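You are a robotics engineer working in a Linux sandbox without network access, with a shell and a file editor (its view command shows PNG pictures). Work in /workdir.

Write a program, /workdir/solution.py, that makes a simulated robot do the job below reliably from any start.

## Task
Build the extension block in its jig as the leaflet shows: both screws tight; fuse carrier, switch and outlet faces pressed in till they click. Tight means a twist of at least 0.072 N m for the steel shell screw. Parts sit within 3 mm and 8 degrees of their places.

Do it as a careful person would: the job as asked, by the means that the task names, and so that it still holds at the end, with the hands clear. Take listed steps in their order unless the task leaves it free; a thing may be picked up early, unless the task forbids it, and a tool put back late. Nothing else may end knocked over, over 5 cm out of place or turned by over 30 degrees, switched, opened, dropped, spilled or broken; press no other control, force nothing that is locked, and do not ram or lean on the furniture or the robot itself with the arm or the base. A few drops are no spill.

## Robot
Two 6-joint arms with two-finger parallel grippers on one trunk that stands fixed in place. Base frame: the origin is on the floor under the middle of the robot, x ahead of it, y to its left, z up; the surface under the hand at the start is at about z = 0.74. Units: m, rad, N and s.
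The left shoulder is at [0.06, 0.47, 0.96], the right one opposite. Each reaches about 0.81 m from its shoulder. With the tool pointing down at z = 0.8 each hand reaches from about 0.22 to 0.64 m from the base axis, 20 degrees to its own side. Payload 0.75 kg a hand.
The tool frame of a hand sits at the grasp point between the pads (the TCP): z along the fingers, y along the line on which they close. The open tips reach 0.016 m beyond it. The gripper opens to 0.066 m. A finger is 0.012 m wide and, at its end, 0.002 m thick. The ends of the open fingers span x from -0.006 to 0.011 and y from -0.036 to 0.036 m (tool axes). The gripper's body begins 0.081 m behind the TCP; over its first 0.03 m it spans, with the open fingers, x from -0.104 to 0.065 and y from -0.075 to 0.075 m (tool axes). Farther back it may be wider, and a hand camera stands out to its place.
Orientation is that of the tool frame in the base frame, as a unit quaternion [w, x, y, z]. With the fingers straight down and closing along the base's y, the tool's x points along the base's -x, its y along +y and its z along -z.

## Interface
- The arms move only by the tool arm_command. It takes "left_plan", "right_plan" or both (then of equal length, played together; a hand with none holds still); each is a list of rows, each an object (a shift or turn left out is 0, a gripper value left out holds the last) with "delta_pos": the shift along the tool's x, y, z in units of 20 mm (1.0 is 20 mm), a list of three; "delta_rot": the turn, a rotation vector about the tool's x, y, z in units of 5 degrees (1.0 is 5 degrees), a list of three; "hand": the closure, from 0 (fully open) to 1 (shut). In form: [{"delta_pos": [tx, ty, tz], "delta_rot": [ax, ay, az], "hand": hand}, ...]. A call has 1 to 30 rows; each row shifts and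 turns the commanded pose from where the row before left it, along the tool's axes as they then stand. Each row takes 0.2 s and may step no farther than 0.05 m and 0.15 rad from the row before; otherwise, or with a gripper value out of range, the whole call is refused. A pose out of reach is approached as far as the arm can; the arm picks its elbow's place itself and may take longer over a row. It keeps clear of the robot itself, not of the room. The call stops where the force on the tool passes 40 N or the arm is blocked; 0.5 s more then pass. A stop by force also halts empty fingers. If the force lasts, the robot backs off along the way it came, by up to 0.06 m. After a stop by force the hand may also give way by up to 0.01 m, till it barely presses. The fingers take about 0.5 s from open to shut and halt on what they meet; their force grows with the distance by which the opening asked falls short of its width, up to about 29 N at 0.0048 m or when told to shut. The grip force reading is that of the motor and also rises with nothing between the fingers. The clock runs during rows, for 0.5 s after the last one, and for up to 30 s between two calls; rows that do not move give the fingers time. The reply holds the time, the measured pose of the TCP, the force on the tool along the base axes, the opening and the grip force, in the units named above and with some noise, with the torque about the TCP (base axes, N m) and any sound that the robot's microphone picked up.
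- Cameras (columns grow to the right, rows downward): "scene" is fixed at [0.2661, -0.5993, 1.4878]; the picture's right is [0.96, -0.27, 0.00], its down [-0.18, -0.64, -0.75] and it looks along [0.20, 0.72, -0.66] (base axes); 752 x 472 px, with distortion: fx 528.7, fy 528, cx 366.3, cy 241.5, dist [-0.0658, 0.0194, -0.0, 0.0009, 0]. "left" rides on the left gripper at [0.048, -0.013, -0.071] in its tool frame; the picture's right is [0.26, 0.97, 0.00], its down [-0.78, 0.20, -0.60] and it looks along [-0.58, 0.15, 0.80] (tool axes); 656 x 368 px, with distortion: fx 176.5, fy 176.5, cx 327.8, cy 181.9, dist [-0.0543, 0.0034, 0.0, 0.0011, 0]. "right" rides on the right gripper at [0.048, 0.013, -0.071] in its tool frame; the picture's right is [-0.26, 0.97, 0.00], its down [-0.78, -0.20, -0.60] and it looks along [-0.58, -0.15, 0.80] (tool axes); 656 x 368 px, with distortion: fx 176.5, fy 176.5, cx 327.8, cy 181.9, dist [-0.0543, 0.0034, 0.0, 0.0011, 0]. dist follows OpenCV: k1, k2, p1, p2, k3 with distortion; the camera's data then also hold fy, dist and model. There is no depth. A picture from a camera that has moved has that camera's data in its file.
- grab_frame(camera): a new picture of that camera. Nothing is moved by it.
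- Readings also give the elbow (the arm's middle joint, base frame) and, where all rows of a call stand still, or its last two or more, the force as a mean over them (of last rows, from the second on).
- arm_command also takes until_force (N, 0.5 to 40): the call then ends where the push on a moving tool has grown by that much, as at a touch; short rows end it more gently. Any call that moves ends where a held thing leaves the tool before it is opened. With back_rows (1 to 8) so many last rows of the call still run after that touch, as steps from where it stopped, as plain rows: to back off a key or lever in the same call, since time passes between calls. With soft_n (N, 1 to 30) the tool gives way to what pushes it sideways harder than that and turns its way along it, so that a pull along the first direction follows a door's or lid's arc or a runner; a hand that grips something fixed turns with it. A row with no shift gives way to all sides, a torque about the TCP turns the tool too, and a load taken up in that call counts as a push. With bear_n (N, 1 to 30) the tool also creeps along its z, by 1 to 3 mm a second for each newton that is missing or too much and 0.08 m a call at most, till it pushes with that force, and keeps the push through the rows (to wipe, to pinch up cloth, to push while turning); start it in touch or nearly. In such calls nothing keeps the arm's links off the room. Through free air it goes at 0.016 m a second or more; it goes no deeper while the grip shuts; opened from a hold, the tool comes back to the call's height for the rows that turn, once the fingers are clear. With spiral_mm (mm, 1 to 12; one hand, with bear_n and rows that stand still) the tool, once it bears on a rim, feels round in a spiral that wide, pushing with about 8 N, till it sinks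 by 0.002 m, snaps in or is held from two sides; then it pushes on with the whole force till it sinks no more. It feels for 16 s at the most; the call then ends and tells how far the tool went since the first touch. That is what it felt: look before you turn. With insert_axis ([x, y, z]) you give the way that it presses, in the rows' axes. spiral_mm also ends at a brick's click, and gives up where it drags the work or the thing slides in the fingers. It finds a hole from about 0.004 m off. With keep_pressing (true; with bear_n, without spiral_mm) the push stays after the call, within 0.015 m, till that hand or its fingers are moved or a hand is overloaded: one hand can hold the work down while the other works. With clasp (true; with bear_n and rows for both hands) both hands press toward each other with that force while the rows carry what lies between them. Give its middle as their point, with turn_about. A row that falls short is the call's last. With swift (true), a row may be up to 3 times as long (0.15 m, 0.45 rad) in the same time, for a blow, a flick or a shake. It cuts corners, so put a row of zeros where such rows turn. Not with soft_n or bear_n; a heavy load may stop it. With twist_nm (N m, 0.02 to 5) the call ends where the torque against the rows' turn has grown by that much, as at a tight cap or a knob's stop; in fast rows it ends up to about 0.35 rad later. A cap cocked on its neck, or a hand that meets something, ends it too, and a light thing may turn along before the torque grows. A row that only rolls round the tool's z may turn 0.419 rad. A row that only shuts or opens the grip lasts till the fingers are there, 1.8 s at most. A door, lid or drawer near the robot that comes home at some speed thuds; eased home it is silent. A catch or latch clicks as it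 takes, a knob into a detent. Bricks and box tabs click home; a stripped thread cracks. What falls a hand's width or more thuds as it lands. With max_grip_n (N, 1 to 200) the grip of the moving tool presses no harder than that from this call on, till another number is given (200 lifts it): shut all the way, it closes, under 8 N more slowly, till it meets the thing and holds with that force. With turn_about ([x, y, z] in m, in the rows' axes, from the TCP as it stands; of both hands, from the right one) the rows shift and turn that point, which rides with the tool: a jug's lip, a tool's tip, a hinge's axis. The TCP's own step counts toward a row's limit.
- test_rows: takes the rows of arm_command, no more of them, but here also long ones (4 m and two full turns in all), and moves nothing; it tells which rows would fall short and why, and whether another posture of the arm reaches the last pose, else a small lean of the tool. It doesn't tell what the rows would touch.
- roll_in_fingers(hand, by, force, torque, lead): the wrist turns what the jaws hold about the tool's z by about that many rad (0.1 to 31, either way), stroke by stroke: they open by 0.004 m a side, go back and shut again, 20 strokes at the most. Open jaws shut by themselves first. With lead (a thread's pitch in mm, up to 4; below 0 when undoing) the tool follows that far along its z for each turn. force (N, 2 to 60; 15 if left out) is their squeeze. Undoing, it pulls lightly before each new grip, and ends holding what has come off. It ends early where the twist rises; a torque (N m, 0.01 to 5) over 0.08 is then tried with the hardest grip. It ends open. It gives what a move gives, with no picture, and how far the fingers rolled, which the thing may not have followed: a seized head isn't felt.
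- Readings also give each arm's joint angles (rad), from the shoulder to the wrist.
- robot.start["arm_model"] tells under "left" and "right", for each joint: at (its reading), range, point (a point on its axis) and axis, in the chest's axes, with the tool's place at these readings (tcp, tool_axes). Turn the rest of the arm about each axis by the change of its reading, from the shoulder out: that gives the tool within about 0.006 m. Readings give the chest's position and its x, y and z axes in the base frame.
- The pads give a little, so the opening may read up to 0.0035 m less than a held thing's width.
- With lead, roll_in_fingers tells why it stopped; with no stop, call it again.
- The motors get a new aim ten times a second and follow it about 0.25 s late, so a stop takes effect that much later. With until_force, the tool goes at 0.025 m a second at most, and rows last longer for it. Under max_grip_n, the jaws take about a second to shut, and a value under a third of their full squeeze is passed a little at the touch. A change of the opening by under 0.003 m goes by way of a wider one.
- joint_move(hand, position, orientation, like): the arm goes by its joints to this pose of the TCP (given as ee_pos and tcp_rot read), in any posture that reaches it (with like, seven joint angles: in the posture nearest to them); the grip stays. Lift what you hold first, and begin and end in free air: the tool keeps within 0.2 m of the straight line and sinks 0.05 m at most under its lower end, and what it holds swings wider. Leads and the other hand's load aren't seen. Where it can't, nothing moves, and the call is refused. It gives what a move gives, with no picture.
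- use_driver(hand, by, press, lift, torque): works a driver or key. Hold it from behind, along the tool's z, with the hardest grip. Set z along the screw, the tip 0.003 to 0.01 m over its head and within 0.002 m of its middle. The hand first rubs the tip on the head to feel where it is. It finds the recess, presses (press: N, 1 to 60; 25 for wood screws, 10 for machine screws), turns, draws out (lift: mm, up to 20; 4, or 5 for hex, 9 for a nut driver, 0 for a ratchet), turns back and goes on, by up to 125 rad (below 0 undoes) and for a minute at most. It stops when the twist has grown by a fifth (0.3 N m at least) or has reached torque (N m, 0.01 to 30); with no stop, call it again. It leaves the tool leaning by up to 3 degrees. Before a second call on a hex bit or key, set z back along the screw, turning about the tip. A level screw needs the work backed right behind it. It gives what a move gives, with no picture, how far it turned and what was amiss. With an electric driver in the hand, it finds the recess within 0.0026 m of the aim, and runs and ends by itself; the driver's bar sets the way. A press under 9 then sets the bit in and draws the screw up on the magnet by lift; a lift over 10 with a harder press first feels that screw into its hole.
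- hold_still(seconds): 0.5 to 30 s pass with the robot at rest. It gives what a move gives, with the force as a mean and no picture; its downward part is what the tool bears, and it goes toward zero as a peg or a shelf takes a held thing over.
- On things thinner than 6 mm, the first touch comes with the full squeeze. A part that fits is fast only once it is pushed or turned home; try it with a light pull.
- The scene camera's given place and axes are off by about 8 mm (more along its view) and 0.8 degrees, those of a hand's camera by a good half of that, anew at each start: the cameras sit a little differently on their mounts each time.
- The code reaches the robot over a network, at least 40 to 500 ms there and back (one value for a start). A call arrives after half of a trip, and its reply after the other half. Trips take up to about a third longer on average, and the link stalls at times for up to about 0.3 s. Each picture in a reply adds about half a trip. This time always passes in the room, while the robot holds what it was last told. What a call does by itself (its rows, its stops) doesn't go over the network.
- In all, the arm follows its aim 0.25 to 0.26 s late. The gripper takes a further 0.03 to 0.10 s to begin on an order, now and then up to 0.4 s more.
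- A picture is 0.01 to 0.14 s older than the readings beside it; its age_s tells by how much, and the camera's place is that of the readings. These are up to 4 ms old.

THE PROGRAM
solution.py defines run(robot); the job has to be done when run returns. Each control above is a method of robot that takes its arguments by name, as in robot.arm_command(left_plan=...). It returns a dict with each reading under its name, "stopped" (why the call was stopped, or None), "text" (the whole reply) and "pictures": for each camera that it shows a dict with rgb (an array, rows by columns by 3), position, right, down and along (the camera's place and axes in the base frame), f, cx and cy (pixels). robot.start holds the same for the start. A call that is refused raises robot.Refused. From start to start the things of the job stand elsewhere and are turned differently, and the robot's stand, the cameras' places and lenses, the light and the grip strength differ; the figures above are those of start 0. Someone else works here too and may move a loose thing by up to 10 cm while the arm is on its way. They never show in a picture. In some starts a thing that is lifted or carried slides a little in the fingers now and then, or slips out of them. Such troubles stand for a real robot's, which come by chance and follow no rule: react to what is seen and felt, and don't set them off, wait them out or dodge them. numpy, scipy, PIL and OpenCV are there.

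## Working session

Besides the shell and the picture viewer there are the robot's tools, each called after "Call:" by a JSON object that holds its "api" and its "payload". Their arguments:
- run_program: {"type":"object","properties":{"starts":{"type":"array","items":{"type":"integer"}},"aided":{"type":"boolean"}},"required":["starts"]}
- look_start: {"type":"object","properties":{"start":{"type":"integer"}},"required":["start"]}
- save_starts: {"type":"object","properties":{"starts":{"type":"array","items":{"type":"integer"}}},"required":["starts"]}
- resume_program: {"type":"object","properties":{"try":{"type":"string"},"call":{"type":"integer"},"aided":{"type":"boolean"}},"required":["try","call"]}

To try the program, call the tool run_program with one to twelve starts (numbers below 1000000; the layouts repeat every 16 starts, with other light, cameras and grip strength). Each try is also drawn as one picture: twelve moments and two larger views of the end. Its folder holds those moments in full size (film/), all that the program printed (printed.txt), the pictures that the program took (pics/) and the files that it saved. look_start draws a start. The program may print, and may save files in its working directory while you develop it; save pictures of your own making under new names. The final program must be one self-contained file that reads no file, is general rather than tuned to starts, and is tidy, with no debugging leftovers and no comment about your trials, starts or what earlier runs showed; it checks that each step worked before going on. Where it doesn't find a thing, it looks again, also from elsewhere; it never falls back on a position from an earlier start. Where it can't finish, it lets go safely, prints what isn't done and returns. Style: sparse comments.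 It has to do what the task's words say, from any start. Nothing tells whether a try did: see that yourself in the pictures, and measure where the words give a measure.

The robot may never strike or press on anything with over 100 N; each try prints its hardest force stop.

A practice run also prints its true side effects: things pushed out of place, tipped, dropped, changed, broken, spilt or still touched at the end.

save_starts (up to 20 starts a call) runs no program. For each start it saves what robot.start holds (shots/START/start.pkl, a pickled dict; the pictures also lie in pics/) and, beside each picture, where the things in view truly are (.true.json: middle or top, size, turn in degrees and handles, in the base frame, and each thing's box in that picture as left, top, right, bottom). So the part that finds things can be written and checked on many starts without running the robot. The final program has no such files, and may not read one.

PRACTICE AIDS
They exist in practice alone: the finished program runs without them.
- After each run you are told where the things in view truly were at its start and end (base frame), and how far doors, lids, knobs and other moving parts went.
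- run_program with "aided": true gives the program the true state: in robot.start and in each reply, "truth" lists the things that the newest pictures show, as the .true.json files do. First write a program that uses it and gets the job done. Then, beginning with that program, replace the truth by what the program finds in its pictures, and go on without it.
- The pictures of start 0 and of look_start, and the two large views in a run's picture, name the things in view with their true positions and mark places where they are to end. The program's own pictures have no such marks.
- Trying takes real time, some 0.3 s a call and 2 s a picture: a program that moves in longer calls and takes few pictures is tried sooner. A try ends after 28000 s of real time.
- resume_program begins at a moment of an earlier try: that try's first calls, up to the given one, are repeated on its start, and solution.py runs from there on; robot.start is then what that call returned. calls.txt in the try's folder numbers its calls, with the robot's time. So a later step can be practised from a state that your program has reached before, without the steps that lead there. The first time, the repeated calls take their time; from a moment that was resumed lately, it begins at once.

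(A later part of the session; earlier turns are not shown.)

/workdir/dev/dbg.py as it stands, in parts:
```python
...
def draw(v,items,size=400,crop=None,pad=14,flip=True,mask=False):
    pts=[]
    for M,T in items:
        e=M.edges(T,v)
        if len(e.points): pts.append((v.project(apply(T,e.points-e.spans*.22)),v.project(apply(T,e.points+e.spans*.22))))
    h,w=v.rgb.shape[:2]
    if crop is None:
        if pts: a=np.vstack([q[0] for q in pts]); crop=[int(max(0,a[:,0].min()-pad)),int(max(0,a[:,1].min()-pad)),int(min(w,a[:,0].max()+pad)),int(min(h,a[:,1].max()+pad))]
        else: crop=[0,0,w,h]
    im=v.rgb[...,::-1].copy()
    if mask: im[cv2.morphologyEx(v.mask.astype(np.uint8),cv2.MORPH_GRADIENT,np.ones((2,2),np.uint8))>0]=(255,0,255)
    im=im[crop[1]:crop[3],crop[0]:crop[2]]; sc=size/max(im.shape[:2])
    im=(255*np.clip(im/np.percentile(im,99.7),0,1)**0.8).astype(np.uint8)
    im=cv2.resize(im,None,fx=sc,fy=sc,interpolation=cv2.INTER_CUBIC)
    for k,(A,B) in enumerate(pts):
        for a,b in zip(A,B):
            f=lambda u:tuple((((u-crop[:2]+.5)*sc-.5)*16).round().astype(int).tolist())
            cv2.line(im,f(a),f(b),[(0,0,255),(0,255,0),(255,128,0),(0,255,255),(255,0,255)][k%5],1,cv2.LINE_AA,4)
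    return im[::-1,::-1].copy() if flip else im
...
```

View /workdir/start0/pics/000_scene.png

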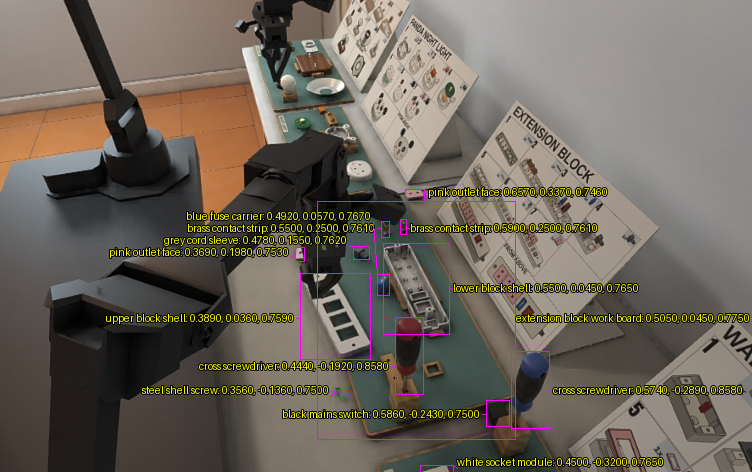

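```bash
cd /workdir/runs; for r in 010_*; do echo "== $r"; wc -l $r/calls.txt; tail -n 32 $r/log.txt | cut -c1-230; done
```

```text
== 010_start14
502 010_start14/calls.txt
[437 889s c65]    >> arm_command  heard: snap
[440 894s c65]       corner [ 0.5 -2.1 -0.3] [ 0.5 -2.1 -0. ] [-1.  -1.6  1.2]
[440 894s c65] TRIAL cord sleeve corner [0. 0.] no pre [-1.5 -0.2 -2.1  3.3 -2.   0.1] end [  2.1  -0.8   5.6   1.   -3.5 -11.3] 9s
[451 925s c65]       scrub [2.2, 0.1, 5.9] [2.2, -0.1, 5.9] [2.4, 0.6, 5.7] [2.5, 0.8, 5.9] [2.8, 2.3, 6.3] [3.3, 1.5, 5.9] [2.0, 2.9, 6.3]
[452 926s c65] TRIAL cord sleeve scrub [0. 0.] no pre [-0.5 -1.3  6.1 -2.4  1.  -4.7] end [  3.7   1.5   4.9  -1.  -13.    4.2] 30s
[454 927s c65] held cord sleeve 0.49 [  -1.5   -0.1   -3.4    0.2 -138.8   -2.5]
[454 927s c65] again shell 0.15 226 [-0.2  0.5 -0.3 -2.3 -1.2 -0.6] part in seat [  2.    6.1  17.6  -8.4 123.    9.3]
[457 935s c65] TRIAL cord sleeve peck [0. 0.] no pre [  2.4   4.7  14.1   3.9 -21.8  16.5] end [  3.2   4.2  13.6  10.8 -10.3  -0.4] 8s
[463 946s c65]    >> arm_command  heard: pop
[464 947s c65]       corner [ 1.9 -3.9  7.3] [ 2.1 -3.5  7.9] [-0.6 -3.6  2.6]
[464 947s c65] TRIAL cord sleeve corner [0. 0.] no pre [ 0.  -1.7  5.7 -6.3 -5.1 -3.7] end [ 4.  -0.9  7.1 -2.4 -7.9  2.6] 11s
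[475 978s c66]       scrub [2.4, -1.6, 6.8] [2.8, -2.4, 6.6] [3.4, -2.8, 6.6] [3.9, -2.9, 6.6] [3.9, -2.8, 6.6] [4.8, -3.1, 6.5] [4.7, -3.1, 6.6]
[476 979s c66] TRIAL cord sleeve scrub [0. 0.] no pre [ 1.4 -1.9  7.3 -5.  -0.6 -4.2] end [  5.2  -3.1   6.2  -0.6 -10.4  -7.4] 31s
[478 980s c66] held cord sleeve 0.4 [ -1.2  -0.    1.5   0.9 -18.    0.1]
[478 980s c66] again shell 0.26 202 [-1.4 -0.5  0.7 -0.1  0.4 -1.7] part in seat [ 1.3 -2.5  3.9 -7.6 14.8 -5.2]
[479 982s c66]    >> arm_command  heard: snap
[481 986s c66] TRIAL cord sleeve peck [0. 0.] no pre [ 0.4 -4.1  2.1 -3.1  6.1 -7.6] end [ 1.8 -3.2  1.9  1.7 -5.5 -7.7] 5s
[488 997s c66]       corner [-0.1 -4.6  1.3] [-2.1 -3.1  1.1] [-2.9 -2.7 -0.6]
[488 997s c66] TRIAL cord sleeve corner [0. 0.] no pre [-3.  -0.9  0.1 -0.4  1.6 -1.2] end [  3.1  -2.8   3.9  -0.2  -8.7 -10. ] 10s
[499 1028s c66]       scrub [3.0, 0.6, 6.3] [2.1, -1.7, 4.3] [1.8, -1.7, 4.2] [2.6, -2.0, 4.2] [2.0, -1.6, 4.2] [2.8, -2.1, 4.1] [2.4, -1.8, 4.0]
[500 1029s c66] TRIAL cord sleeve scrub [0. 0.] no pre [ 1.1 -0.7  6.6  0.4  3.6 -7.9] end [  3.3  -2.8   4.   -1.1 -10.2  -2.7] 31s
[502 1030s c66] held cord sleeve 0.37 [ -0.3   0.1   0.5   1.7 -12.1  -0.8]
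[502 1030s c66] again shell 0.26 197 [-1.4 -0.9  0.5 -0.4 -0.3 -0.1] part in seat [ 1.1 -4.3  7.2 -8.7  4.   0.2]
[502 1030s c66] Traceback (most recent call last):
  File "solution.py", line 1457, in run
    S.seat_part(kind,seat,trials)
    ~~~~~~~~~~~^^^^^^^^^^^^^^^^^^
  File "solution.py", line 1432, in seat_part
    if not ok: raise Trouble('not in')
               ^^^^^^^^^^^^^^^^^^^^^^^
<run_path>.Trouble: not in

== 010_start2
498 010_start2/calls.txt
[426 787s c70] held cord sleeve 0.3 [   1.4   -0.8   -3.4   -1.5 -139.8  -11.4]
[426 787s c70] again shell 0.25 105 [-2.6  0.5 -0.9  0.1 -0.2  4.3] part in seat [ 18.1  -7.6  17.9 -36.  114.5  24.8]
[429 794s c70] TRIAL cord sleeve peck [0. 0.] no pre [  5.2  -0.6   4.2 -14.5 -15.  -10.4] end [  4.9  -0.4   3.8 -11.5  -6.5  -9. ] 7s
[436 804s c70]       corner [ 0.  -4.7 -0.7] [ 0.  -4.6 -0.7] [-0.3 -2.7 -0.4]
[436 804s c70] TRIAL cord sleeve corner [0. 0.] no pre [ -2.1  -3.   -2.4 -11.9   7.4  -3.3] end [ 2.7 -0.1  3.7 -6.5 -2.5  0.6] 9s
[447 833s c70]       scrub [2.7, -0.2, 3.9] [2.4, 0.3, 3.8] [2.2, 0.5, 3.8] [1.7, 0.9, 3.6] [1.2, 1.3, 3.6] [1.1, 1.7, 3.7] [1.0, 1.6, 3.7]
[448 834s c70] TRIAL cord sleeve scrub [0. 0.] no pre [ 2.8 -0.3  4.1 -1.1 -8.  -2.6] end [ 0.8  1.8  3.7 -2.   1.7  3. ] 28s
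[450 835s c70] held cord sleeve 0.35 [ -1.3   1.7  -3.7  -1.2 -38.5  -1.6]
[450 835s c70] again shell 0.44 185 [-2.7 -2.3  0.1 -2.4 -0.5  9.3] part in seat [-2.9 -0.6  6.9 -6.  42.2  0.9]
[453 839s c70] TRIAL cord sleeve peck [0. 0.] no pre [-2.4 -0.8  6.9  0.6  4.7  3.3] end [-2.5 -0.5  6.7  4.7  6.   1.8] 4s
[460 849s c71]       corner [ 4.9 -0.1  4.4] [4.8 0.2 4.4] [5.3 1.6 6.6]
[460 849s c71] TRIAL cord sleeve corner [0. 0.] no pre [ 1.4  0.8  3.1  2.7 -4.5  2.8] end [-1.9  5.7 10.9 19.  17.   2.3] 9s
[471 880s c71]       scrub [-0.9, 3.4, 10.7] [-2.1, 3.7, 10.9] [-2.1, 3.9, 10.9] [-2.2, 4.3, 10.8] [-2.1, 3.9, 10.8] [-2.0, 4.2, 10.9] [-2.2, 4.1, 10.8]
[472 880s c71] TRIAL cord sleeve scrub [0. 0.] no pre [ 0.   2.8 10.9  7.2  5.8 -4.2] end [-2.2  5.1 10.6 13.2 17.  -0.3] 30s
[474 881s c71] held cord sleeve 0.29 [  4.   -1.    0.6   5.7 134.    3.7]
[474 881s c71] again shell 0.46 222 [-3.2 -2.6  0.  -3.8  0.2  3.5] part in seat [   1.4    6.    10.    19.  -115.7    2.9]
[477 886s c71] TRIAL cord sleeve peck [0. 0.] no pre [ 0.9  2.7  9.   1.7  7.6 -6.4] end [ 0.3  3.1  8.8  7.7  7.6 -4.2] 5s
[484 896s c71]       corner [ 2.6 -0.8  2.3] [ 3.4 -0.5  2.6] [ 3.6 -0.3  4.4]
[484 896s c71] TRIAL cord sleeve corner [0. 0.] no pre [ 0.   0.2  0.9 -0.2 -3.8 -3.1] end [-0.   3.9  8.8  5.3 13.1 -1.2] 8s
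[495 925s c71]       scrub [0.7, 3.0, 8.8] [0.2, 3.4, 8.8] [0.2, 3.4, 8.8] [0.3, 3.7, 8.7] [0.3, 3.5, 8.8] [0.4, 3.7, 8.7] [0.1, 3.7, 8.7]
[496 926s c71] TRIAL cord sleeve scrub [0. 0.] no pre [ 1.2  2.7  9.   0.3  6.2 -6.3] end [-0.1  4.   8.5 12.3  3.4 -2. ] 29s
[498 927s c72] held cord sleeve 0.35 [ -1.2  -0.4   1.8   5.9 -11.9   9.9]
[498 927s c72] again shell 0.44 197 [-3.  -2.6  0.3 -1.8  0.1  3. ] part in seat [ -1.2   2.8   7.7  14.    1.5 -12.2]
[498 927s c72] Traceback (most recent call last):
  File "solution.py", line 1457, in run
    S.seat_part(kind,seat,trials)
    ~~~~~~~~~~~^^^^^^^^^^^^^^^^^^
  File "solution.py", line 1432, in seat_part
    if not ok: raise Trouble('not in')
               ^^^^^^^^^^^^^^^^^^^^^^^
<run_path>.Trouble: not in

== 010_start4
772 010_start4/calls.txt
[747 1811s c170] refit outlet face 0.71 [ 0.1 -2.2  0.8 -1.9 -1.8  0.8]
[747 1811s c170] pick outlet face left cost 5.01 tilt 0.15 q [-0.989  0.91   1.084  0.001  1.145  0.579]
[750 1816s c170]   at [ 0.2  0.7 -1.8  0.4 -2.2 -6. ]
[751 1818s c170]   width 37.8 [ 1.7  0.4 -1.8 -1.1 -6.6 -8.8]
[753 1820s c171] held outlet face 0.64 [ 1.9  0.  -0.6  4.3 11.5  5. ]
[757 1836s c171] held outlet face 0.59 [ -0.2  -0.   -0.    2.5 -12.4   0.5]
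[757 1836s c171] hover shell 0.15 131 [-1.1  0.5  0.2  0.   0.1 -1.3] part in seat [ -5.   -5.6   3.  -20.5  30.2   1.1]
[757 1836s c171] q [-0.785  1.032  0.76   0.001  1.395 -2.353] tilt 2.62
[760 1841s c171] TRIAL outlet face peck [0. 0.] OK pre [-2.8 -1.8  6.  -8.1 11.4  0.2] end [-0.6 -1.1 -1.5 -2.  -2.4  1.8] 6s
[761 1841s c171] held outlet face 0.62 [ 0.1 -0.  -0.   0.4  4.6  0.8]
[761 1841s c171] in shell 0.19 117 [-0.5  0.6  0.   0.1 -0.1  0.6] part in seat [-0.5 -3.  -1.2 -5.3 -8.  -1.2]
[761 1841s c171] true [-511. -199.   27.] yaw -180 tilt 0 z [0.773, 0.785]
[763 1844s c171]   press 3 [-1.1  0.2 -3.4  5.1  3.2  3.7] [2.9, -2.4, 2.9]
[764 1846s c171]   press 6 [ -3.6  -2.3 -10.5  -7.7  15.8   2.4] [0.7, -0.1, 2.8]
[765 1847s c171]   press 10 [ -6.   -4.7 -18.2 -16.2  27.1   1.5] [2.1, -0.8, 2.4]
[766 1848s c171]   press 15 [ -7.4  -6.3 -21.9 -23.4  34.2   2.9] [-9.7, 10.0, 6.5]
[767 1849s c171]   press 20 [ -7.4  -6.4 -22.1 -23.4  34.2   3. ] [-7.3, 7.8, 14.7]
[768 1851s c171]   press 25 [ -7.3  -6.4 -22.2 -27.6  32.7   5.6] [6.6, -6.0, 20.5]
[772 1856s c172] done outlet face true [-505. -195.    6.] yaw -180 tilt 0 z [0.752, 0.764]
[772 1856s c172] plan outlet face None
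[772 1856s c173]   rest None
[772 1856s c175] Traceback (most recent call last):
  File "solution.py", line 1457, in run
    S.seat_part(kind,seat,trials)
    ~~~~~~~~~~~^^^^^^^^^^^^^^^^^^
  File "solution.py", line 1422, in seat_part
    self.set_down(part,self.pick(part,lambda:self.plan_rest(part,seat=seat),rest)); plan=self.plan_seating(part,seat)
                       ~~~~~~~~~^^^^^^^^^^^^^^^^^^^^^^^^^^^^^^^^^^^^^^^^^^^^^^^^^
  File "solution.py", line 1169, in pick
    raise Trouble(f'no way to grip the {part.kind.name}')
<run_path>.Trouble: no way to grip the outlet face

== 010_start5
787 010_start5/calls.txt
[718 1591s c184] held outlet face 0.53 [  -0.7   -0.2   -1.7   -0.8 -112.9    1.7]
[718 1591s c184] rim shell 0.77 135 [  0.9   0.2  -0.5 -10.3   0.8   2.7] part in seat [ 1.2  1.1  9.1  0.2 99.8  7.1]
[718 1591s c184] true [-33.   1.  38.] yaw 0 tilt 34 z [0.776, 0.803]
[725 1603s c184]       corner [ 3.8 -2.5 -0.2] [ 2.4 -1.4 -0.1] [ 4.  -2.9  4.5]
[725 1603s c184] TRIAL outlet face corner [0. 0.] no pre [-0.5  1.1  0.5 -0.9  6.1  2.5] end [  5.5   5.8  11.4  21.5 -17.3   0.6] 10s
[736 1636s c184]       scrub [2.5, 3.1, 11.5] [2.0, 3.6, 11.5] [1.5, 4.6, 11.3] [1.4, 3.8, 11.4] [0.6, 4.9, 11.2] [1.9, 4.0, 11.2] [0.4, 5.1, 11.3]
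[737 1637s c184] TRIAL outlet face scrub [0. 0.] no pre [ 1.9  2.3 11.3  8.8 -9.7 -0.1] end [  2.8   3.9  11.1  10.6 -12.6   6. ] 32s
[739 1638s c185] held outlet face 0.58 [  0.3   0.3  -4.3  -2.4 -80.3  -0.3]
[739 1638s c185] again shell 0.78 143 [ 0.   1.1 -0.2 -8.2  2.5  0.9] part in seat [ 0.6  2.5 16.8  4.3 75.2 16.5]
[742 1645s c185] TRIAL outlet face peck [0. 0.] no pre [  1.8   3.   15.4   8.  -11.1  -0.7] end [  4.5   4.3  15.1  18.7 -23.4   1.1] 7s
[749 1656s c185]       corner [ 2.6 -4.   2.8] [ 1.6 -2.4  3.2] [ 3.2 -4.3  8.1]
[749 1656s c185] TRIAL outlet face corner [0. 0.] no pre [-1.1 -0.1  0.9  1.6 -0.4  2. ] end [  6.    4.1  14.9  15.7 -18.5  -3.6] 10s
[760 1689s c185]       scrub [4.0, 2.0, 14.1] [4.9, 2.2, 13.1] [5.6, 2.6, 12.8] [6.9, 1.3, 11.5] [6.1, 1.3, 11.2] [7.2, 1.3, 11.2] [7.0, 1.4, 11.2]
[761 1690s c185] TRIAL outlet face scrub [0. 0.] no pre [  2.4   0.4  15.3   3.3 -10.7  -6.1] end [  7.8   1.1  11.1  11.  -20.   -2. ] 33s
[763 1692s c185] held outlet face 0.52 [  1.4   0.8  -0.4   1.1 123.9 -18.6]
[763 1692s c185] again shell 0.79 141 [ 0.2 -0.2 -0.3 -1.1 -0.1  2. ] part in seat [   7.     1.    13.2    0.1 -150.6   11.5]
[766 1698s c186] TRIAL outlet face peck [0. 0.] no pre [ 2.6 -1.1 12.   6.1 -4.5 -8.5] end [ 2.5 -0.6 11.5  4.2 -9.  -7.4] 7s
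[773 1710s c186]       corner [ 0.7 -1.7  2.8] [ 0.1 -1.8  3.7] [ 1.  -2.4  4.5]
[773 1710s c186] TRIAL outlet face corner [0. 0.] no pre [-1.1  0.1  0.9  2.9 12.1 -4.6] end [  3.2   1.5  11.5  12.1 -10.9 -13.4] 10s
[784 1742s c186]       scrub [2.3, 1.0, 11.6] [2.3, 1.0, 11.6] [2.3, 1.0, 11.6] [2.3, 1.1, 11.6] [2.4, 1.1, 11.6] [2.4, 1.2, 11.6] [2.2, 1.1, 11.6]
[785 1743s c186] TRIAL outlet face scrub [0. 0.] no pre [ 1.9  0.9 11.8  3.4 -3.3  1.3] end [  2.6   1.2  11.5   6.5 -15.   -5.8] 32s
[787 1744s c186] held outlet face 0.48 [ -4.1   0.6  -1.5  -3.8 -81.1 -12.8]
[787 1744s c186] again shell 0.72 145 [ 0.8  2.8 -0.3 -2.7 -0.2 -1. ] part in seat [-0.2  0.2 12.8 -1.6 77.6  8.9]
[787 1744s c186] Traceback (most recent call last):
  File "solution.py", line 1457, in run
    S.seat_part(kind,seat,trials)
    ~~~~~~~~~~~^^^^^^^^^^^^^^^^^^
  File "solution.py", line 1432, in seat_part
    if not ok: raise Trouble('not in')
               ^^^^^^^^^^^^^^^^^^^^^^^
<run_path>.Trouble: not in
```

```bash
cd /workdir/runs; grep -n -E "plan |done|Traceback" 010_start5/log.txt | cut -c1-170; awk '/plan upper/,/plan outlet/' 010_start5/log.txt | cut -c1-260 | head -120
```

```text
51:[140 347s c53] plan contact strip 0.36
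83:[206 472s c56] done contact strip true [-39.   9.  12.] yaw 0 tilt 7 z [0.755, 0.774]
84:[206 472s c56] plan contact strip 0.36
116:[267 579s c58] done contact strip true [-35.  -9.  16.] yaw 1 tilt 4 z [0.755, 0.781]
117:[267 579s c58] plan switch 0.1
147:[313 660s c61] done switch true [56.  0. 19.] yaw 180 tilt 0 z [0.755, 0.787]
148:[313 660s c61] plan fuse carrier 0.41
178:[361 754s c63] done fuse carrier true [28.  0. 18.] yaw 0 tilt 0 z [0.755, 0.785]
179:[361 754s c63] plan cord sleeve None
187:[377 792s c67] plan cord sleeve 3.1
220:[455 995s c70] done cord sleeve true [-222. -132.   10.] yaw 88 tilt 0 z [0.752, 0.772]
221:[455 995s c71] plan upper shell 0.46
236:[477 1029s c72] done upper shell true [ 1.  0. 23.] yaw 0 tilt 0 z [0.768, 0.782]
237:[477 1029s c77] plan screw 4.86
245:[492 1081s c97] plan screw 4.86
280:[541 1196s c121] done screw true [-142.  -70.   10.] yaw 0 tilt 0 z [0.752, 0.772]
281:[541 1196s c122] plan screw None
289:[557 1250s c139] plan screw 4.86
323:[607 1369s c158] done screw true [ -14. -105.    3.] yaw 226 tilt 81 z [0.748, 0.762]
324:[607 1369s c159] plan outlet face 4.92
332:[623 1411s c165] plan outlet face 4.92
363:[673 1496s c172] done outlet face true [-73.   1.  31.] yaw -1 tilt 0 z [0.777, 0.789]
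364:[673 1496s c172] plan outlet face 4.92
372:[688 1533s c178] plan outlet face 4.92
412:[787 1744s c186] Traceback (most recent call last):
[455 995s c71] plan upper shell 0.46
[457 1000s c71] refit upper shell 0.76 [ 5.4  2.9 -0.4 -8.2  3.3 -0.3]
[457 1000s c71] pick upper shell left cost 0.46 tilt 7.97 q [-0.91   0.732  1.453 -0.116  0.852 -2.415]
[460 1005s c71]   at [ 0.7  0.1 -0.5  1.9 -0.8 -4.6]
[461 1007s c71]   width 54.9 [ 1.7 -0.2 -0.6  1.8 -3.7 -5.8]
[463 1009s c71] held upper shell 0.75 [ 0.4  0.5 -0.1  1.3 -2.3  6.6]
[466 1014s c72] held upper shell 0.76 [ 0.8 -0.1 -0.3 10.7  0.8  1.2]
[466 1014s c72] hover shell 0.52 58 [ 2.   0.   0.1 -0.1  0.3  0.5] part in seat [-3.2 -3.6  6.4 -0.1  8.2  1.7]
[466 1014s c72] q [-0.769  0.926  0.983 -0.1    1.155 -2.314] tilt 6.96
[469 1020s c72] TRIAL upper shell peck [0. 0.] OK pre [ -2.   -3.7   0.2 -12.7   7.1  -0.8] end [-0.9 -1.7 -0.5 -5.6  5.7 -1.7] 5s
[470 1020s c72] held upper shell 0.77 [-0.6  0.  -0.3 -1.7 13.3 -0.3]
[470 1020s c72] in shell 0.0 10 [0. 0. 0. 0. 0. 0.] part in seat [-1.2  1.1  0.  -7.5 -8.2 -2.4]
[470 1020s c72] true [ 0.  0. 23.] yaw 0 tilt 1 z [0.768, 0.783]
[472 1022s c72]   press 3 [-0.4 -1.9 -0.8 -1.   3.7 -2.3] [-6.5, 5.2, 7.5]
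[473 1024s c72]   press 6 [-0.2 -1.7 -0.9 -1.   3.7 -2.2] [3.5, -3.1, 12.3]
[477 1029s c72] done upper shell true [ 1.  0. 23.] yaw 0 tilt 0 z [0.768, 0.782]
[477 1029s c77] plan screw 4.86
[477 1029s c94]   rest 4.86
[479 1054s c94] refit screw 0.3 [  -2.2    6.     0.    -0.4   -0.3 -140.7]
[479 1054s c94] pick screw left cost 4.86 tilt 0.03 q [-0.794  0.514  1.835 -0.     0.793 -2.231]
[482 1059s c94]   at [ 0.3 -1.4  1.4 -5.7 -4.4  2.4]
[483 1061s c94]   width 0.0 [ 0.5 -0.5  0.5 -0.4 -7.7 -4.7]
[485 1063s c94] held screw 0.37 [ 3.4 -0.3  2.7  0.3 93.5 -0. ]
[490 1077s c95] set down screw [   0. -110.    0.] [-1.6  0.5 -1.6  2.2 -0.5 -2.5]
[492 1081s c97] plan screw 4.86
[492 1081s c116]   rest 4.86
[494 1104s c117] refit screw 0.01 [  -5.9   -2.9   -0.    -0.     0.  -139.7]
[494 1104s c117] pick screw left cost 4.86 tilt 0.0 q [-1.008  0.844  1.186 -0.     1.111  0.696]
[497 1109s c117]   at [ 1.4 -1.4  1.8 -5.2 -4.9 -2. ]
[498 1111s c117]   width 0.0 [ 1.4 -1.5  1.4 -5.2 -4.9 -2. ]
[500 1113s c117] held screw 0.01 [-0.7 -0.  -2.8  0.   0.   0. ]
[504 1119s c117] set down screw [   0. -110.    0.] [ 1.3 -1.1 -0.5 -6.7 -7.2  0.2]
[508 1127s c120] refit screw 0.01 [-0.2 -6.1  0.   0.  -0.  -0.1]
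[508 1127s c120] pick screw left cost 4.86 tilt 0.0 q [-0.999  0.875  1.119  0.     1.148  0.566]
[511 1132s c120]   at [-0.4 -0.  -0.7  0.6  3.4  2.3]
[512 1134s c120]   width 0.0 [-0.4 -0.4 -0.7 -0.8  2.1 -0.6]
[514 1136s c120] held screw 0.0 [  5.7  -0.7   2.6   0.  105.7   0. ]
[518 1149s c120] held screw 0.33 [  -5.5    0.8   -2.3    0.  -104.9   -0. ]
[518 1149s c120] hover shell 0.78 109 [ 0.9 -0.5 -0.2 -3.8 -2.1 -5.1] part in seat [-11.3  -5.3  17.1 -18.2 124.   -2.9]
[518 1149s c120] q [-0.73   0.808  1.142  0.086  1.284 -2.328] tilt 7.01
[521 1155s c120] TRIAL screw peck [0. 0.] OK pre [-0.6 -0.4 16.1 -0.2 -0.3  2.3] end [ 1.   0.3 10.6 -0.6 -6.1 -0.8] 6s
[522 1155s c121] held screw 0 [-1.4  0.7 -2.8  0.   0.   0. ]
[522 1155s c121] in shell 0.78 102 [ 1.2 -0.1 -0.  -1.9 -3.5 -3.2] part in seat [ 0.6  0.4 13.  -1.4 -7.7 -3.8]
[522 1155s c121] true [-144.  -71.   10.] yaw 0 tilt 0 z [0.752, 0.772]
[523 1157s c121]   press 3 [-1.5 -2.5  7.2 -7.6  1.  -3.9] [-4.7, 4.4, 1.1]
[524 1158s c121]   press 6 [ -2.   -3.7   4.3 -11.9   2.5  -6.8] [-1.8, 1.0, 2.4]
[525 1160s c121] true [-144.  -71.   10.] yaw 0 tilt 0 z [0.752, 0.772]
[528 1162s c121] released true [-144.  -71.   10.] yaw 0 tilt 0 z [0.752, 0.772]
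[528 1162s c121] q [-0.708  0.832  1.204  0.     1.106  0.857]
[534 1183s c121]    >> arm_command  heard: pop, pop
[534 1183s c121] at [-1.243  0.962 12.533  1.634  2.979 -1.146]
[535 1186s c121]    >> roll_in_fingers the jaws are shut, and hold nothing fingers rolled: 0.0 strokes: 0 stopped: the jaws are shut, and hold nothing
[535 1186s c121] rolled 3 [-3.7  4.4 12.9 14.7 18.2  4.8] true [-142.  -70.   10.] yaw 0 tilt 0 z [0.752, 0.772]
[536 1188s c121]    >> roll_in_fingers the jaws are shut, and hold nothing fingers rolled: 0.0 strokes: 0 stopped: the jaws are shut, and hold nothing
[536 1188s c121] rolled 6 [-3.6  4.4 12.9 14.7 18.2  4.8] true [-142.  -70.   10.] yaw 0 tilt 0 z [0.752, 0.772]
[537 1191s c121]    >> roll_in_fingers the jaws are shut, and hold nothing fingers rolled: 0.0 strokes: 0 stopped: the jaws are shut, and hold nothing
[537 1191s c121] rolled 12 [-3.6  4.4 12.9 16.2 19.6  4.9] true [-142.  -70.   10.] yaw 0 tilt 0 z [0.752, 0.772]
[538 1193s c121]    >> roll_in_fingers the jaws are shut, and hold nothing fingers rolled: 0.0 strokes: 0 stopped: the jaws are shut, and hold nothing
[538 1193s c121] rolled 25 [-3.5  4.4 12.9 16.2 19.6  4.9] true [-142.  -70.   10.] yaw 0 tilt 0 z [0.752, 0.772]
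[541 1196s c121] done screw true [-142.  -70.   10.] yaw 0 tilt 0 z [0.752, 0.772]
[541 1196s c122] plan screw None
[541 1196s c136]   rest 4.86
[544 1223s c136] refit screw 0.49 [   0.6    1.5   -0.    -0.1    1.5 -152.6]
[544 1223s c136] pick screw left cost 4.86 tilt 0.09 q [-0.732  0.595  1.676 -0.001  0.871 -2.155]
[547 1228s c136]   at [-0.1 -0.6  0.3  1.   0.2 -5.2]
[548 1230s c136]   width 8.0 [ 1.  -1.3  0.2 -3.6 -3.6 -2.5]
[550 1232s c136] held screw 0.54 [ -1.    0.1  -0.3  -0.4 -99.2  -0.4]
[555 1246s c137] set down screw [   0. -110.    0.] [ 0.7  0.1  0.1  0.5 -2.3  4.9]
[557 1250s c139] plan screw 4.86
[557 1250s c153]   rest 4.86
[559 1268s c153] refit screw 0.25 [ 3.7  7.9 -0.  -0.5 -0.2 -0. ]
[559 1268s c154] pick screw left cost 4.86 tilt 0.03 q [-0.978  0.837  1.2   -0.     1.104  0.587]
[562 1273s c154]   at [ 0.1  1.1 -1.5  0.9 -0.9  9.3]
[563 1275s c154]   width 0.1 [ 0.4  0.7 -1.6 -0.5  0.6  9.4]
[565 1277s c154] held screw 0.19 [  5.3  -1.6   2.9  -0.3 112.5  -0.1]
[569 1283s c154] set down screw [   0. -110.    0.] [-0.3  1.2 -2.4  2.2  0.4 -1.3]
[574 1299s c156] refit screw 0.25 [ 3.7  6.6 -0.  -0.5 -0.8  2.8]
[574 1299s c156] pick screw right cost 4.86 tilt 0.05 q [ 1.035  1.055  0.76  -0.001  1.327  2.073]
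[577 1304s c157]   at [ 2.1 -0.4  1.5  4.  -5.3  1.7]
[578 1306s c157]   width 0.2 [ 2.  -0.3  1.2  4.  -5.3  1.7]
[580 1308s c157] held screw 0.01 [  1.3  -0.   -3.1  -0.  104.7  -0. ]
[585 1327s c157] held screw 0.28 [  3.9   1.2   3.    1.5 -32.7  -0.3]
[585 1327s c157] hover shell 0.59 274 [-0.2 -2.5  1.4  6.1  3.6  8.9] part in seat [  2.8   1.8  21.2 -16.   29.8  -9.4]
[585 1327s c157] q [ 0.776  1.089  0.568  0.078  1.564 -2.378] tilt 6.33
[588 1333s c157] TRIAL screw peck [0. 0.] OK pre [ 1.1 -1.4 18.1 -0.  -2.9 -0.6] end [ 0.1  0.3  9.3  5.7  3.  -2.2] 6s
[589 1333s c157] held screw 0.45 [ -0.6  -0.6  -3.6   0.8 105.6  -0.3]
[589 1333s c158] in shell 0.6 266 [-0.2 -2.6  1.3  6.8  4.8  9.3] part in seat [ -1.3   0.2  11.8  53.3 -90.   -4.5]
[589 1333s c158] true [ -13. -105.    3.] yaw 226 tilt 81 z [0.748, 0.762]
[590 1335s c158]   press 3 [ -2.3  -1.8   5.6  42.4 -79.4  -2.7] [-10.1, -9.6, 1.0]
[591 1336s c158]   press 6 [ -2.4  -2.9   1.3  37.  -78.   -2.2] [-5.2, -4.9, 2.6]
[592 1337s c158] true [ -13. -105.    3.] yaw 226 tilt 81 z [0.748, 0.762]
[595 1340s c158] released true [ -15. -105.    3.] yaw 225 tilt 81 z [0.748, 0.762]
[595 1340s c158] q [ 0.798  1.039  0.805  0.     1.297 -0.779]
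[600 1355s c158] at [ 1.545  1.586 16.864 15.546 -8.514 -3.81 ]
[601 1358s c158]    >> roll_in_fingers the jaws are shut, and hold nothing fingers rolled: 0.0 strokes: 0 stopped: the jaws are shut, and hold nothing
[601 1358s c158] rolled 3 [-3.6  1.9 17.2  9.6  5.4 -1.2] true [ -15. -105.    3.] yaw 225 tilt 81 z [0.748, 0.762]
[602 1361s c158]    >> roll_in_fingers the jaws are shut, and hold nothing fingers rolled: 0.0 strokes: 0 stopped: the jaws are shut, and hold nothing
[602 1361s c158] rolled 6 [-3.6  1.8 17.2  8.3  3.9 -1.2] true [ -15. -105.    3.] yaw 225 tilt 81 z [0.748, 0.762]
[603 1363s c158]    >> roll_in_fingers the jaws are shut, and hold nothing fingers rolled: 0.0 strokes: 0 stopped: the jaws are shut, and hold nothing
[603 1363s c158] rolled 12 [-3.7  1.7 17.2  8.3  3.9 -1.1] true [ -15. -105.    3.] yaw 225 tilt 81 z [0.748, 0.762]
[604 1366s c158]    >> roll_in_fingers the jaws are shut, and hold nothing fingers rolled: 0.0 strokes: 0 stopped: the jaws are shut, and hold nothing
[604 1366s c158] rolled 25 [-3.8  1.6 17.2  8.3  4.  -1.1] true [ -15. -105.    3.] yaw 225 tilt 81 z [0.748, 0.762]
[607 1369s c158] done screw true [ -14. -105.    3.] yaw 226 tilt 81 z [0.748, 0.762]
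[607 1369s c159] plan outlet face 4.92
```

```bash
cd /workdir/dev; cat m1.py; python3 m1.py 2>&1 | cut -c1-170 | head -150
```

```text
from show import *
import re
for run in('010_start2','010_start4','010_start5','010_start14'):
    L=calls(run); log=open(f'/workdir/runs/{run}/log.txt').read().split('\n'); print(run); cur=None
    for ln in log:
        m=re.match(r'\[(\d+) (\d+)s c\d+\] +(\w+) ?(.*)',ln)
        if not m: continue
        c,w,rest=int(m[1]),m[3],m[4]
        if w=='pick':
            side='left' if 'left' in rest else 'right'; key=rest.split(' '+side)[0]; cur=None; print(); print(' ',c,key,side[0],end=':')
            if c>470 and run[-1]=='4': break
        if w in('width','hover','TRIAL','set') or (w=='held' and cur is not None and cur[2]==0):
            r=L[c-(L[c][0]=='grab_frame')][2]; T=quaternion_pose(r[side+'_ee_pos'],r[side+'_tcp_rot']); ts=[t for t in r.get('truth',[]) if key in t['name'] and t['name'] in NAMES]
            if not ts: print(' ?',end=''); continue
            t=min(ts,key=lambda t:norm(t['centre']-T[:3,3])); p=apply(inv(T),t['centre'])*1e3
            if w=='width': cur=[p,t,0]; continue
            if cur is None: continue
            cur[2]=1; d=p-cur[0]; s=f"({d[0]:.0f},{d[2]:.0f},t{t['tilt']})"
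            if w=='TRIAL': s=' '+rest.replace(key+' ','')[:2]+f"{(t['foot_top_z'][0]-.752)*1e3:.0f}"+s
            else: s=' '+w[:2]+s
            print(s,end='')
    print()
010_start2

  38 cord sleeve l: he(0,-0,t1) se(-5,1,t1)
  52 screw l: he(-0,-0,t1) se(-1,0,t1)
  68 screw r: he(-0,-0,t3) se(0,4,t7)
  84 outlet face l: he(-1,-0,t1) se(-3,1,t5)
  150 contact strip l: he(-1,5,t3) ho(1,4,t6) pe3(1,5,t1) co3(1,4,t7) co7(1,5,t5) sc3(2,4,t4) sc3(0,5,t1) sp3(-0,3,t2) pe3(1,3,t5)
  215 contact strip l: he(-1,0,t1) ho(1,-0,t1) pe3(1,1,t1) co3(2,0,t0) co3(2,-1,t1) sc3(2,0,t1) sc3(2,-0,t1) sp3(2,-1,t0) pe4(1,-2,t5)
  279 switch l: he(1,0,t1) ho(2,-0,t1) pe8(2,-0,t7) co10(3,-0,t1) sc12(2,-0,t1) pe9(-1,-0,t2)
  325 fuse carrier r: he(-1,0,t0) ho(-3,3,t3) pe9(-2,3,t2) co10(-3,2,t1) sc10(-2,2,t1) pe10(-3,3,t1)
  370 cord sleeve r: he(0,0,t0) ho(1,-0,t0) pe7(1,0,t2) co7(1,0,t3) co3(1,-0,t3) sc6(3,1,t4) sc2(3,0,t4) sp1(3,0,t6) pe3(3,-1,t5) co3(4,-2,t11) sc3(4,-3,t11) pe3(4,-3,t14
010_start4

  37 cord sleeve r: he(-1,0,t1) se(2,2,t4)
  53 fuse carrier r: he(0,-1,t0) se(-1,1,t6)
  70 outlet face l: he(-1,0,t1) se(-3,-1,t1)
  135 contact strip l: he(0,-0,t1) ho(-1,-0,t4) pe3(-2,0,t4) co3(-2,0,t2) co6(-1,1,t2) sc3(-1,1,t4) sc3(-1,0,t3) sp3(-2,-0,t0) pe7(-1,-2,t4)
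  199 contact strip l: he(0,0,t1) ho(-1,1,t1) pe3(-1,1,t0) co6(-1,1,t2) co7(-1,1,t2) sc3(-1,-1,t5) sc4(-1,-1,t3) sp3(-2,-2,t4) pe8(-1,-2,t2)
  262 switch r: he(-0,0,t0) ho(-2,2,t2) pe9(-3,1,t10) co15(-3,1,t18) sc13(-3,1,t17) pe17(-3,1,t18)
  307 fuse carrier r: he(1,-0,t0) ho(-0,1,t1) pe10(-0,0,t1) co9(-1,1,t4) sc9(-1,1,t4) pe9(-1,1,t3)
  352 cord sleeve r: he(-1,0,t0) ho(-1,-2,t2) pe4(-1,-2,t1) co5(-0,-2,t5) co2(-1,-2,t5) sc3(-1,-2,t1) sc3(-1,-2,t1) sp7(-1,-3,t2) pe2(-1,-2,t4)
  420 upper shell l: ? ? ? ? ? ? ? ? ?
  492 screw l:
010_start5

  38 screw l: he(-0,-0,t3) se(2,-0,t8)
  52 screw l: he(0,-1,t2) se(2,-1,t1)
  66 outlet face l: he(-0,-1,t1) se(-2,1,t0)
  81 outlet face l: he(-0,0,t0) se(1,-0,t5)
  144 contact strip l: he(-0,-0,t1) ho(-1,0,t1) pe10(-1,0,t0) co3(-1,1,t4) co3(-1,1,t4) sc6(-2,1,t4) sc8(-1,0,t4) sp3(-2,-0,t0) pe5(-1,-1,t1)
  208 contact strip l: he(-0,-0,t1) ho(-1,0,t0) pe3(-1,0,t1) co4(-0,0,t4) co3(-0,0,t4) sc4(-0,0,t4) sc3(-1,0,t4) sp3(-1,1,t4) pe3(0,1,t4)
  270 switch r: he(0,-0,t0) ho(3,2,t1) pe9(3,2,t2) co3(4,2,t6) sc8(4,2,t6) pe7(3,3,t2)
  317 fuse carrier r: he(-0,-0,t0) ho(1,3,t1) pe12(0,3,t1) co9(-1,3,t3) sc9(-1,4,t3) pe13(-0,4,t4)
  364 cord sleeve l: he(-0,1,t5) se(5,-0,t5)
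  379 cord sleeve l: he(-10,54,t0) ho(-289,-165,t0) pe0(-265,-206,t0) co0(-247,-226,t0) co0(-247,-227,t0) sc0(-270,-206,t0) sc0(-267,-207,t0) sp0(-238,-235,t0) pe0(-243,-
  457 upper shell l: ? ? ?
  479 screw l: he(0,29,t81) se(153,-24,t0)
  494 screw l: he(-1,30,t81) se(-6,-11,t0)
  508 screw l: he(0,28,t0) ho(-187,41,t0) pe0(-202,28,t0)
  544 screw l: he(-0,0,t4) se(8,-0,t7)
  559 screw l: he(-0,28,t81) se(11,-1,t81)
  574 screw r: he(1,28,t81) ho(-99,53,t81) pe-4(-98,38,t81)
  610 outlet face l: he(0,-0,t0) se(7,-0,t2)
  625 outlet face l: he(-1,-1,t13) se(0,-1,t17)
  639 outlet face l: he(0,0,t11) ho(-7,-0,t9) pe24(-7,-1,t7) co24(-7,-1,t7)
  676 outlet face l: he(-0,0,t0) se(2,1,t3)
  690 outlet face l: he(0,1,t13) se(1,-0,t14)
  704 outlet face l: he(-1,1,t20) ho(-8,1,t32) pe24(-7,1,t34) co26(-7,2,t40) sc26(-7,2,t40) pe26(-7,2,t45) co26(-7,2,t45) sc23(-7,-1,t42) pe23(-7,-1,t34) co23(-8,-2,t34) 
010_start14

  38 cord sleeve l: he(0,1,t1) se(13,2,t2)
  53 switch l: he(1,-0,t1) se(-22,3,t3)
  69 outlet face l: he(0,0,t1) se(-21,1,t3)
  134 contact strip l: he(-0,0,t0) ho(-4,-0,t2) pe3(-4,0,t1) co3(-4,-1,t1) co3(-3,-0,t3) sc5(-3,0,t4) sc4(-3,-0,t1) sp3(-4,0,t1) pe4(-2,-1,t5)
  197 contact strip l: he(-0,0,t1) ho(-3,-0,t1) pe3(-4,-1,t1) co3(-3,-0,t3) co3(-4,0,t1) sc3(-4,-0,t1) sc3(-4,-1,t1) sp3(-3,-1,t1) pe7(-4,-2,t3) co5(-4,-1,t1)
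  267 switch l: he(-1,1,t0) ho(-11,-1,t3) pe7(-11,-1,t1) co8(-11,-1,t3) sc10(-12,-1,t3) pe10(-11,-1,t1) co7(-11,-1,t2)
  320 fuse carrier r: he(1,0,t0) ho(-6,-3,t6) pe7(-7,-3,t0) co9(-6,-2,t6) sc10(-7,-2,t6) pe11(-6,-3,t12)
  366 cord sleeve l: he(-2,1,t1) ho(-18,-1,t1) pe6(-17,-1,t4) co7(-19,-1,t2) co2(-19,-1,t2) sc3(-17,-1,t2) sc3(-18,-1,t1) sp2(-19,-2,t2) pe6(-20,-2,t7) co6(-21,-1,t7) sc6
```

```bash
cd /workdir/dev; grep -n "heard" ../runs/010_*/log.txt | cut -c1-120; sed -i 's/v.mask=cv2.imdecode(d\[.mask.\],0)>0/v.range=(cv2.imdecode(d["mask"],0)==0)*np.int16(9999)/' show.py; sed -i 's/v.mask.astype(np.uint8)/(v.range==0).astype(np.uint8)/' dbg.py; ls ../runs/010_start5/dbg | tr '\n' ' '; python3 show.py -p 010_start5 38 42 52 479 544 550 559 010_start2 52 68
```

```text
../runs/010_start14/log.txt:140:[308 635s c59]    >> arm_command  heard: snap
../runs/010_start14/log.txt:176:[360 726s c61]    >> arm_command  heard: pop
../runs/010_start14/log.txt:197:[399 792s c64]    >> arm_command  heard: snap
../runs/010_start14/log.txt:198:[402 803s c64]    >> arm_command  heard: pop
../runs/010_start14/log.txt:199:[403 807s c64]    >> arm_command  heard: snap
../runs/010_start14/log.txt:201:[406 815s c64]    >> arm_command  heard: pop
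../runs/010_start14/log.txt:203:[407 817s c64]    >> arm_command  heard: snap
../runs/010_start14/log.txt:206:[422 869s c64]    >> arm_command  heard: pop
../runs/010_start14/log.txt:211:[437 889s c65]    >> arm_command  heard: snap
../runs/010_start14/log.txt:219:[463 946s c65]    >> arm_command  heard: pop
../runs/010_start14/log.txt:226:[479 982s c66]    >> arm_command  heard: snap
../runs/010_start4/log.txt:167:[343 714s c59]    >> arm_command  heard: snap
../runs/010_start4/log.txt:211:[428 884s c64]    >> arm_command  heard: snap
../runs/010_start4/log.txt:260:[527 1106s c110]    >> arm_command  heard: pop
../runs/010_start4/log.txt:261:[528 1111s c110]    >> arm_command  heard: pop
../runs/010_start4/log.txt:308:[610 1540s c146]    >> arm_command  heard: thud, thud
../runs/010_start5/log.txt:141:[305 650s c61]    >> arm_command  heard: snap
../runs/010_start5/log.txt:175:[356 747s c63]    >> arm_command  heard: snap
../runs/010_start5/log.txt:270:[534 1183s c121]    >> arm_command  heard: pop, pop
0038_refit.pkl 0044_held.pkl 0052_refit.pkl 0058_held.pkl 0066_refit.pkl 0072_held.pkl 0081_refit.pkl 0087_held.pkl 0144_refit.pkl 0150_held.pkl 0153_hover.pkl 0157_in.pkl 0173_again.pkl 0195_again.pkl 0199_in.pkl 0206_done.pkl 0208_refit.pkl 0214_held.pkl 0217_hover.pkl 0221_in.pkl 0237_again.pkl 0256_again.pkl 0260_in.pkl 0267_done.pkl 0270_refit.pkl 0276_held.pkl 0280_hover.pkl 0284_in.pkl 0298_again.pkl 0302_in.pkl 0313_done.pkl 0317_refit.pkl 0323_held.pkl 0328_hover.pkl 0332_in.pkl 0346_again.pkl 0350_in.pkl 0361_done.pkl 0364_refit.pkl 0370_held.pkl 0379_refit.pkl 0385_held.pkl 0389_hover.pkl 0393_rim.pkl 0409_again.pkl 0444_again.pkl 0448_in.pkl 0455_done.pkl 0457_refit.pkl 0463_held.pkl 0466_hover.pkl 0470_in.pkl 0477_done.pkl 0479_refit.pkl 0485_held.pkl 0494_refit.pkl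 0500_held.pkl 0508_refit.pkl 0514_held.pkl 0518_hover.pkl 0522_in.pkl 0528_screw.pkl 0541_done.pkl 0544_refit.pkl 0550_held.pkl 0559_refit.pkl 0565_held.pkl 0574_refit.pkl 0580_held.pkl 0585_hover.pkl 0589_in.pkl 0595_screw.pkl 0607_done.pkl 0610_refit.pkl 0616_held.pkl 0625_refit.pkl 0631_held.pkl 0639_refit.pkl 0645_held.pkl 0650_hover.pkl 0654_rim.pkl 0662_in.pkl 0673_done.pkl 0676_refit.pkl 0682_held.pkl 0690_refit.pkl 0696_held.pkl 0704_refit.pkl 0710_held.pkl 0714_hover.pkl 0718_rim.pkl 0739_again.pkl 0763_again.pkl 0787_again.pkl Traceback (most recent call last):
  File "/workdir/dev/show.py", line 15, in <module>
    v,items=getview(run,int(a)); ims.append(draw(v,[] if plain else items,size=740 if full else 490,crop=[0,0,656,368] if full else [230,20,430,230] if v.side=='left' else [226,20,426,230],flip=False)); lab.append(f'{a} {v.tag}')
            ~~~~~~~^^^^^^^^^^^^
  File "/workdir/dev/show.py", line 7, in getview
    fs=sorted(glob.glob(f'/workdir/runs/{run}/dbg/{call:04d}_*.pkl')); d,items=pickle.load(open(fs[0],'rb'))
                                                                                                ~~^^^
IndexError: list index out of range
```

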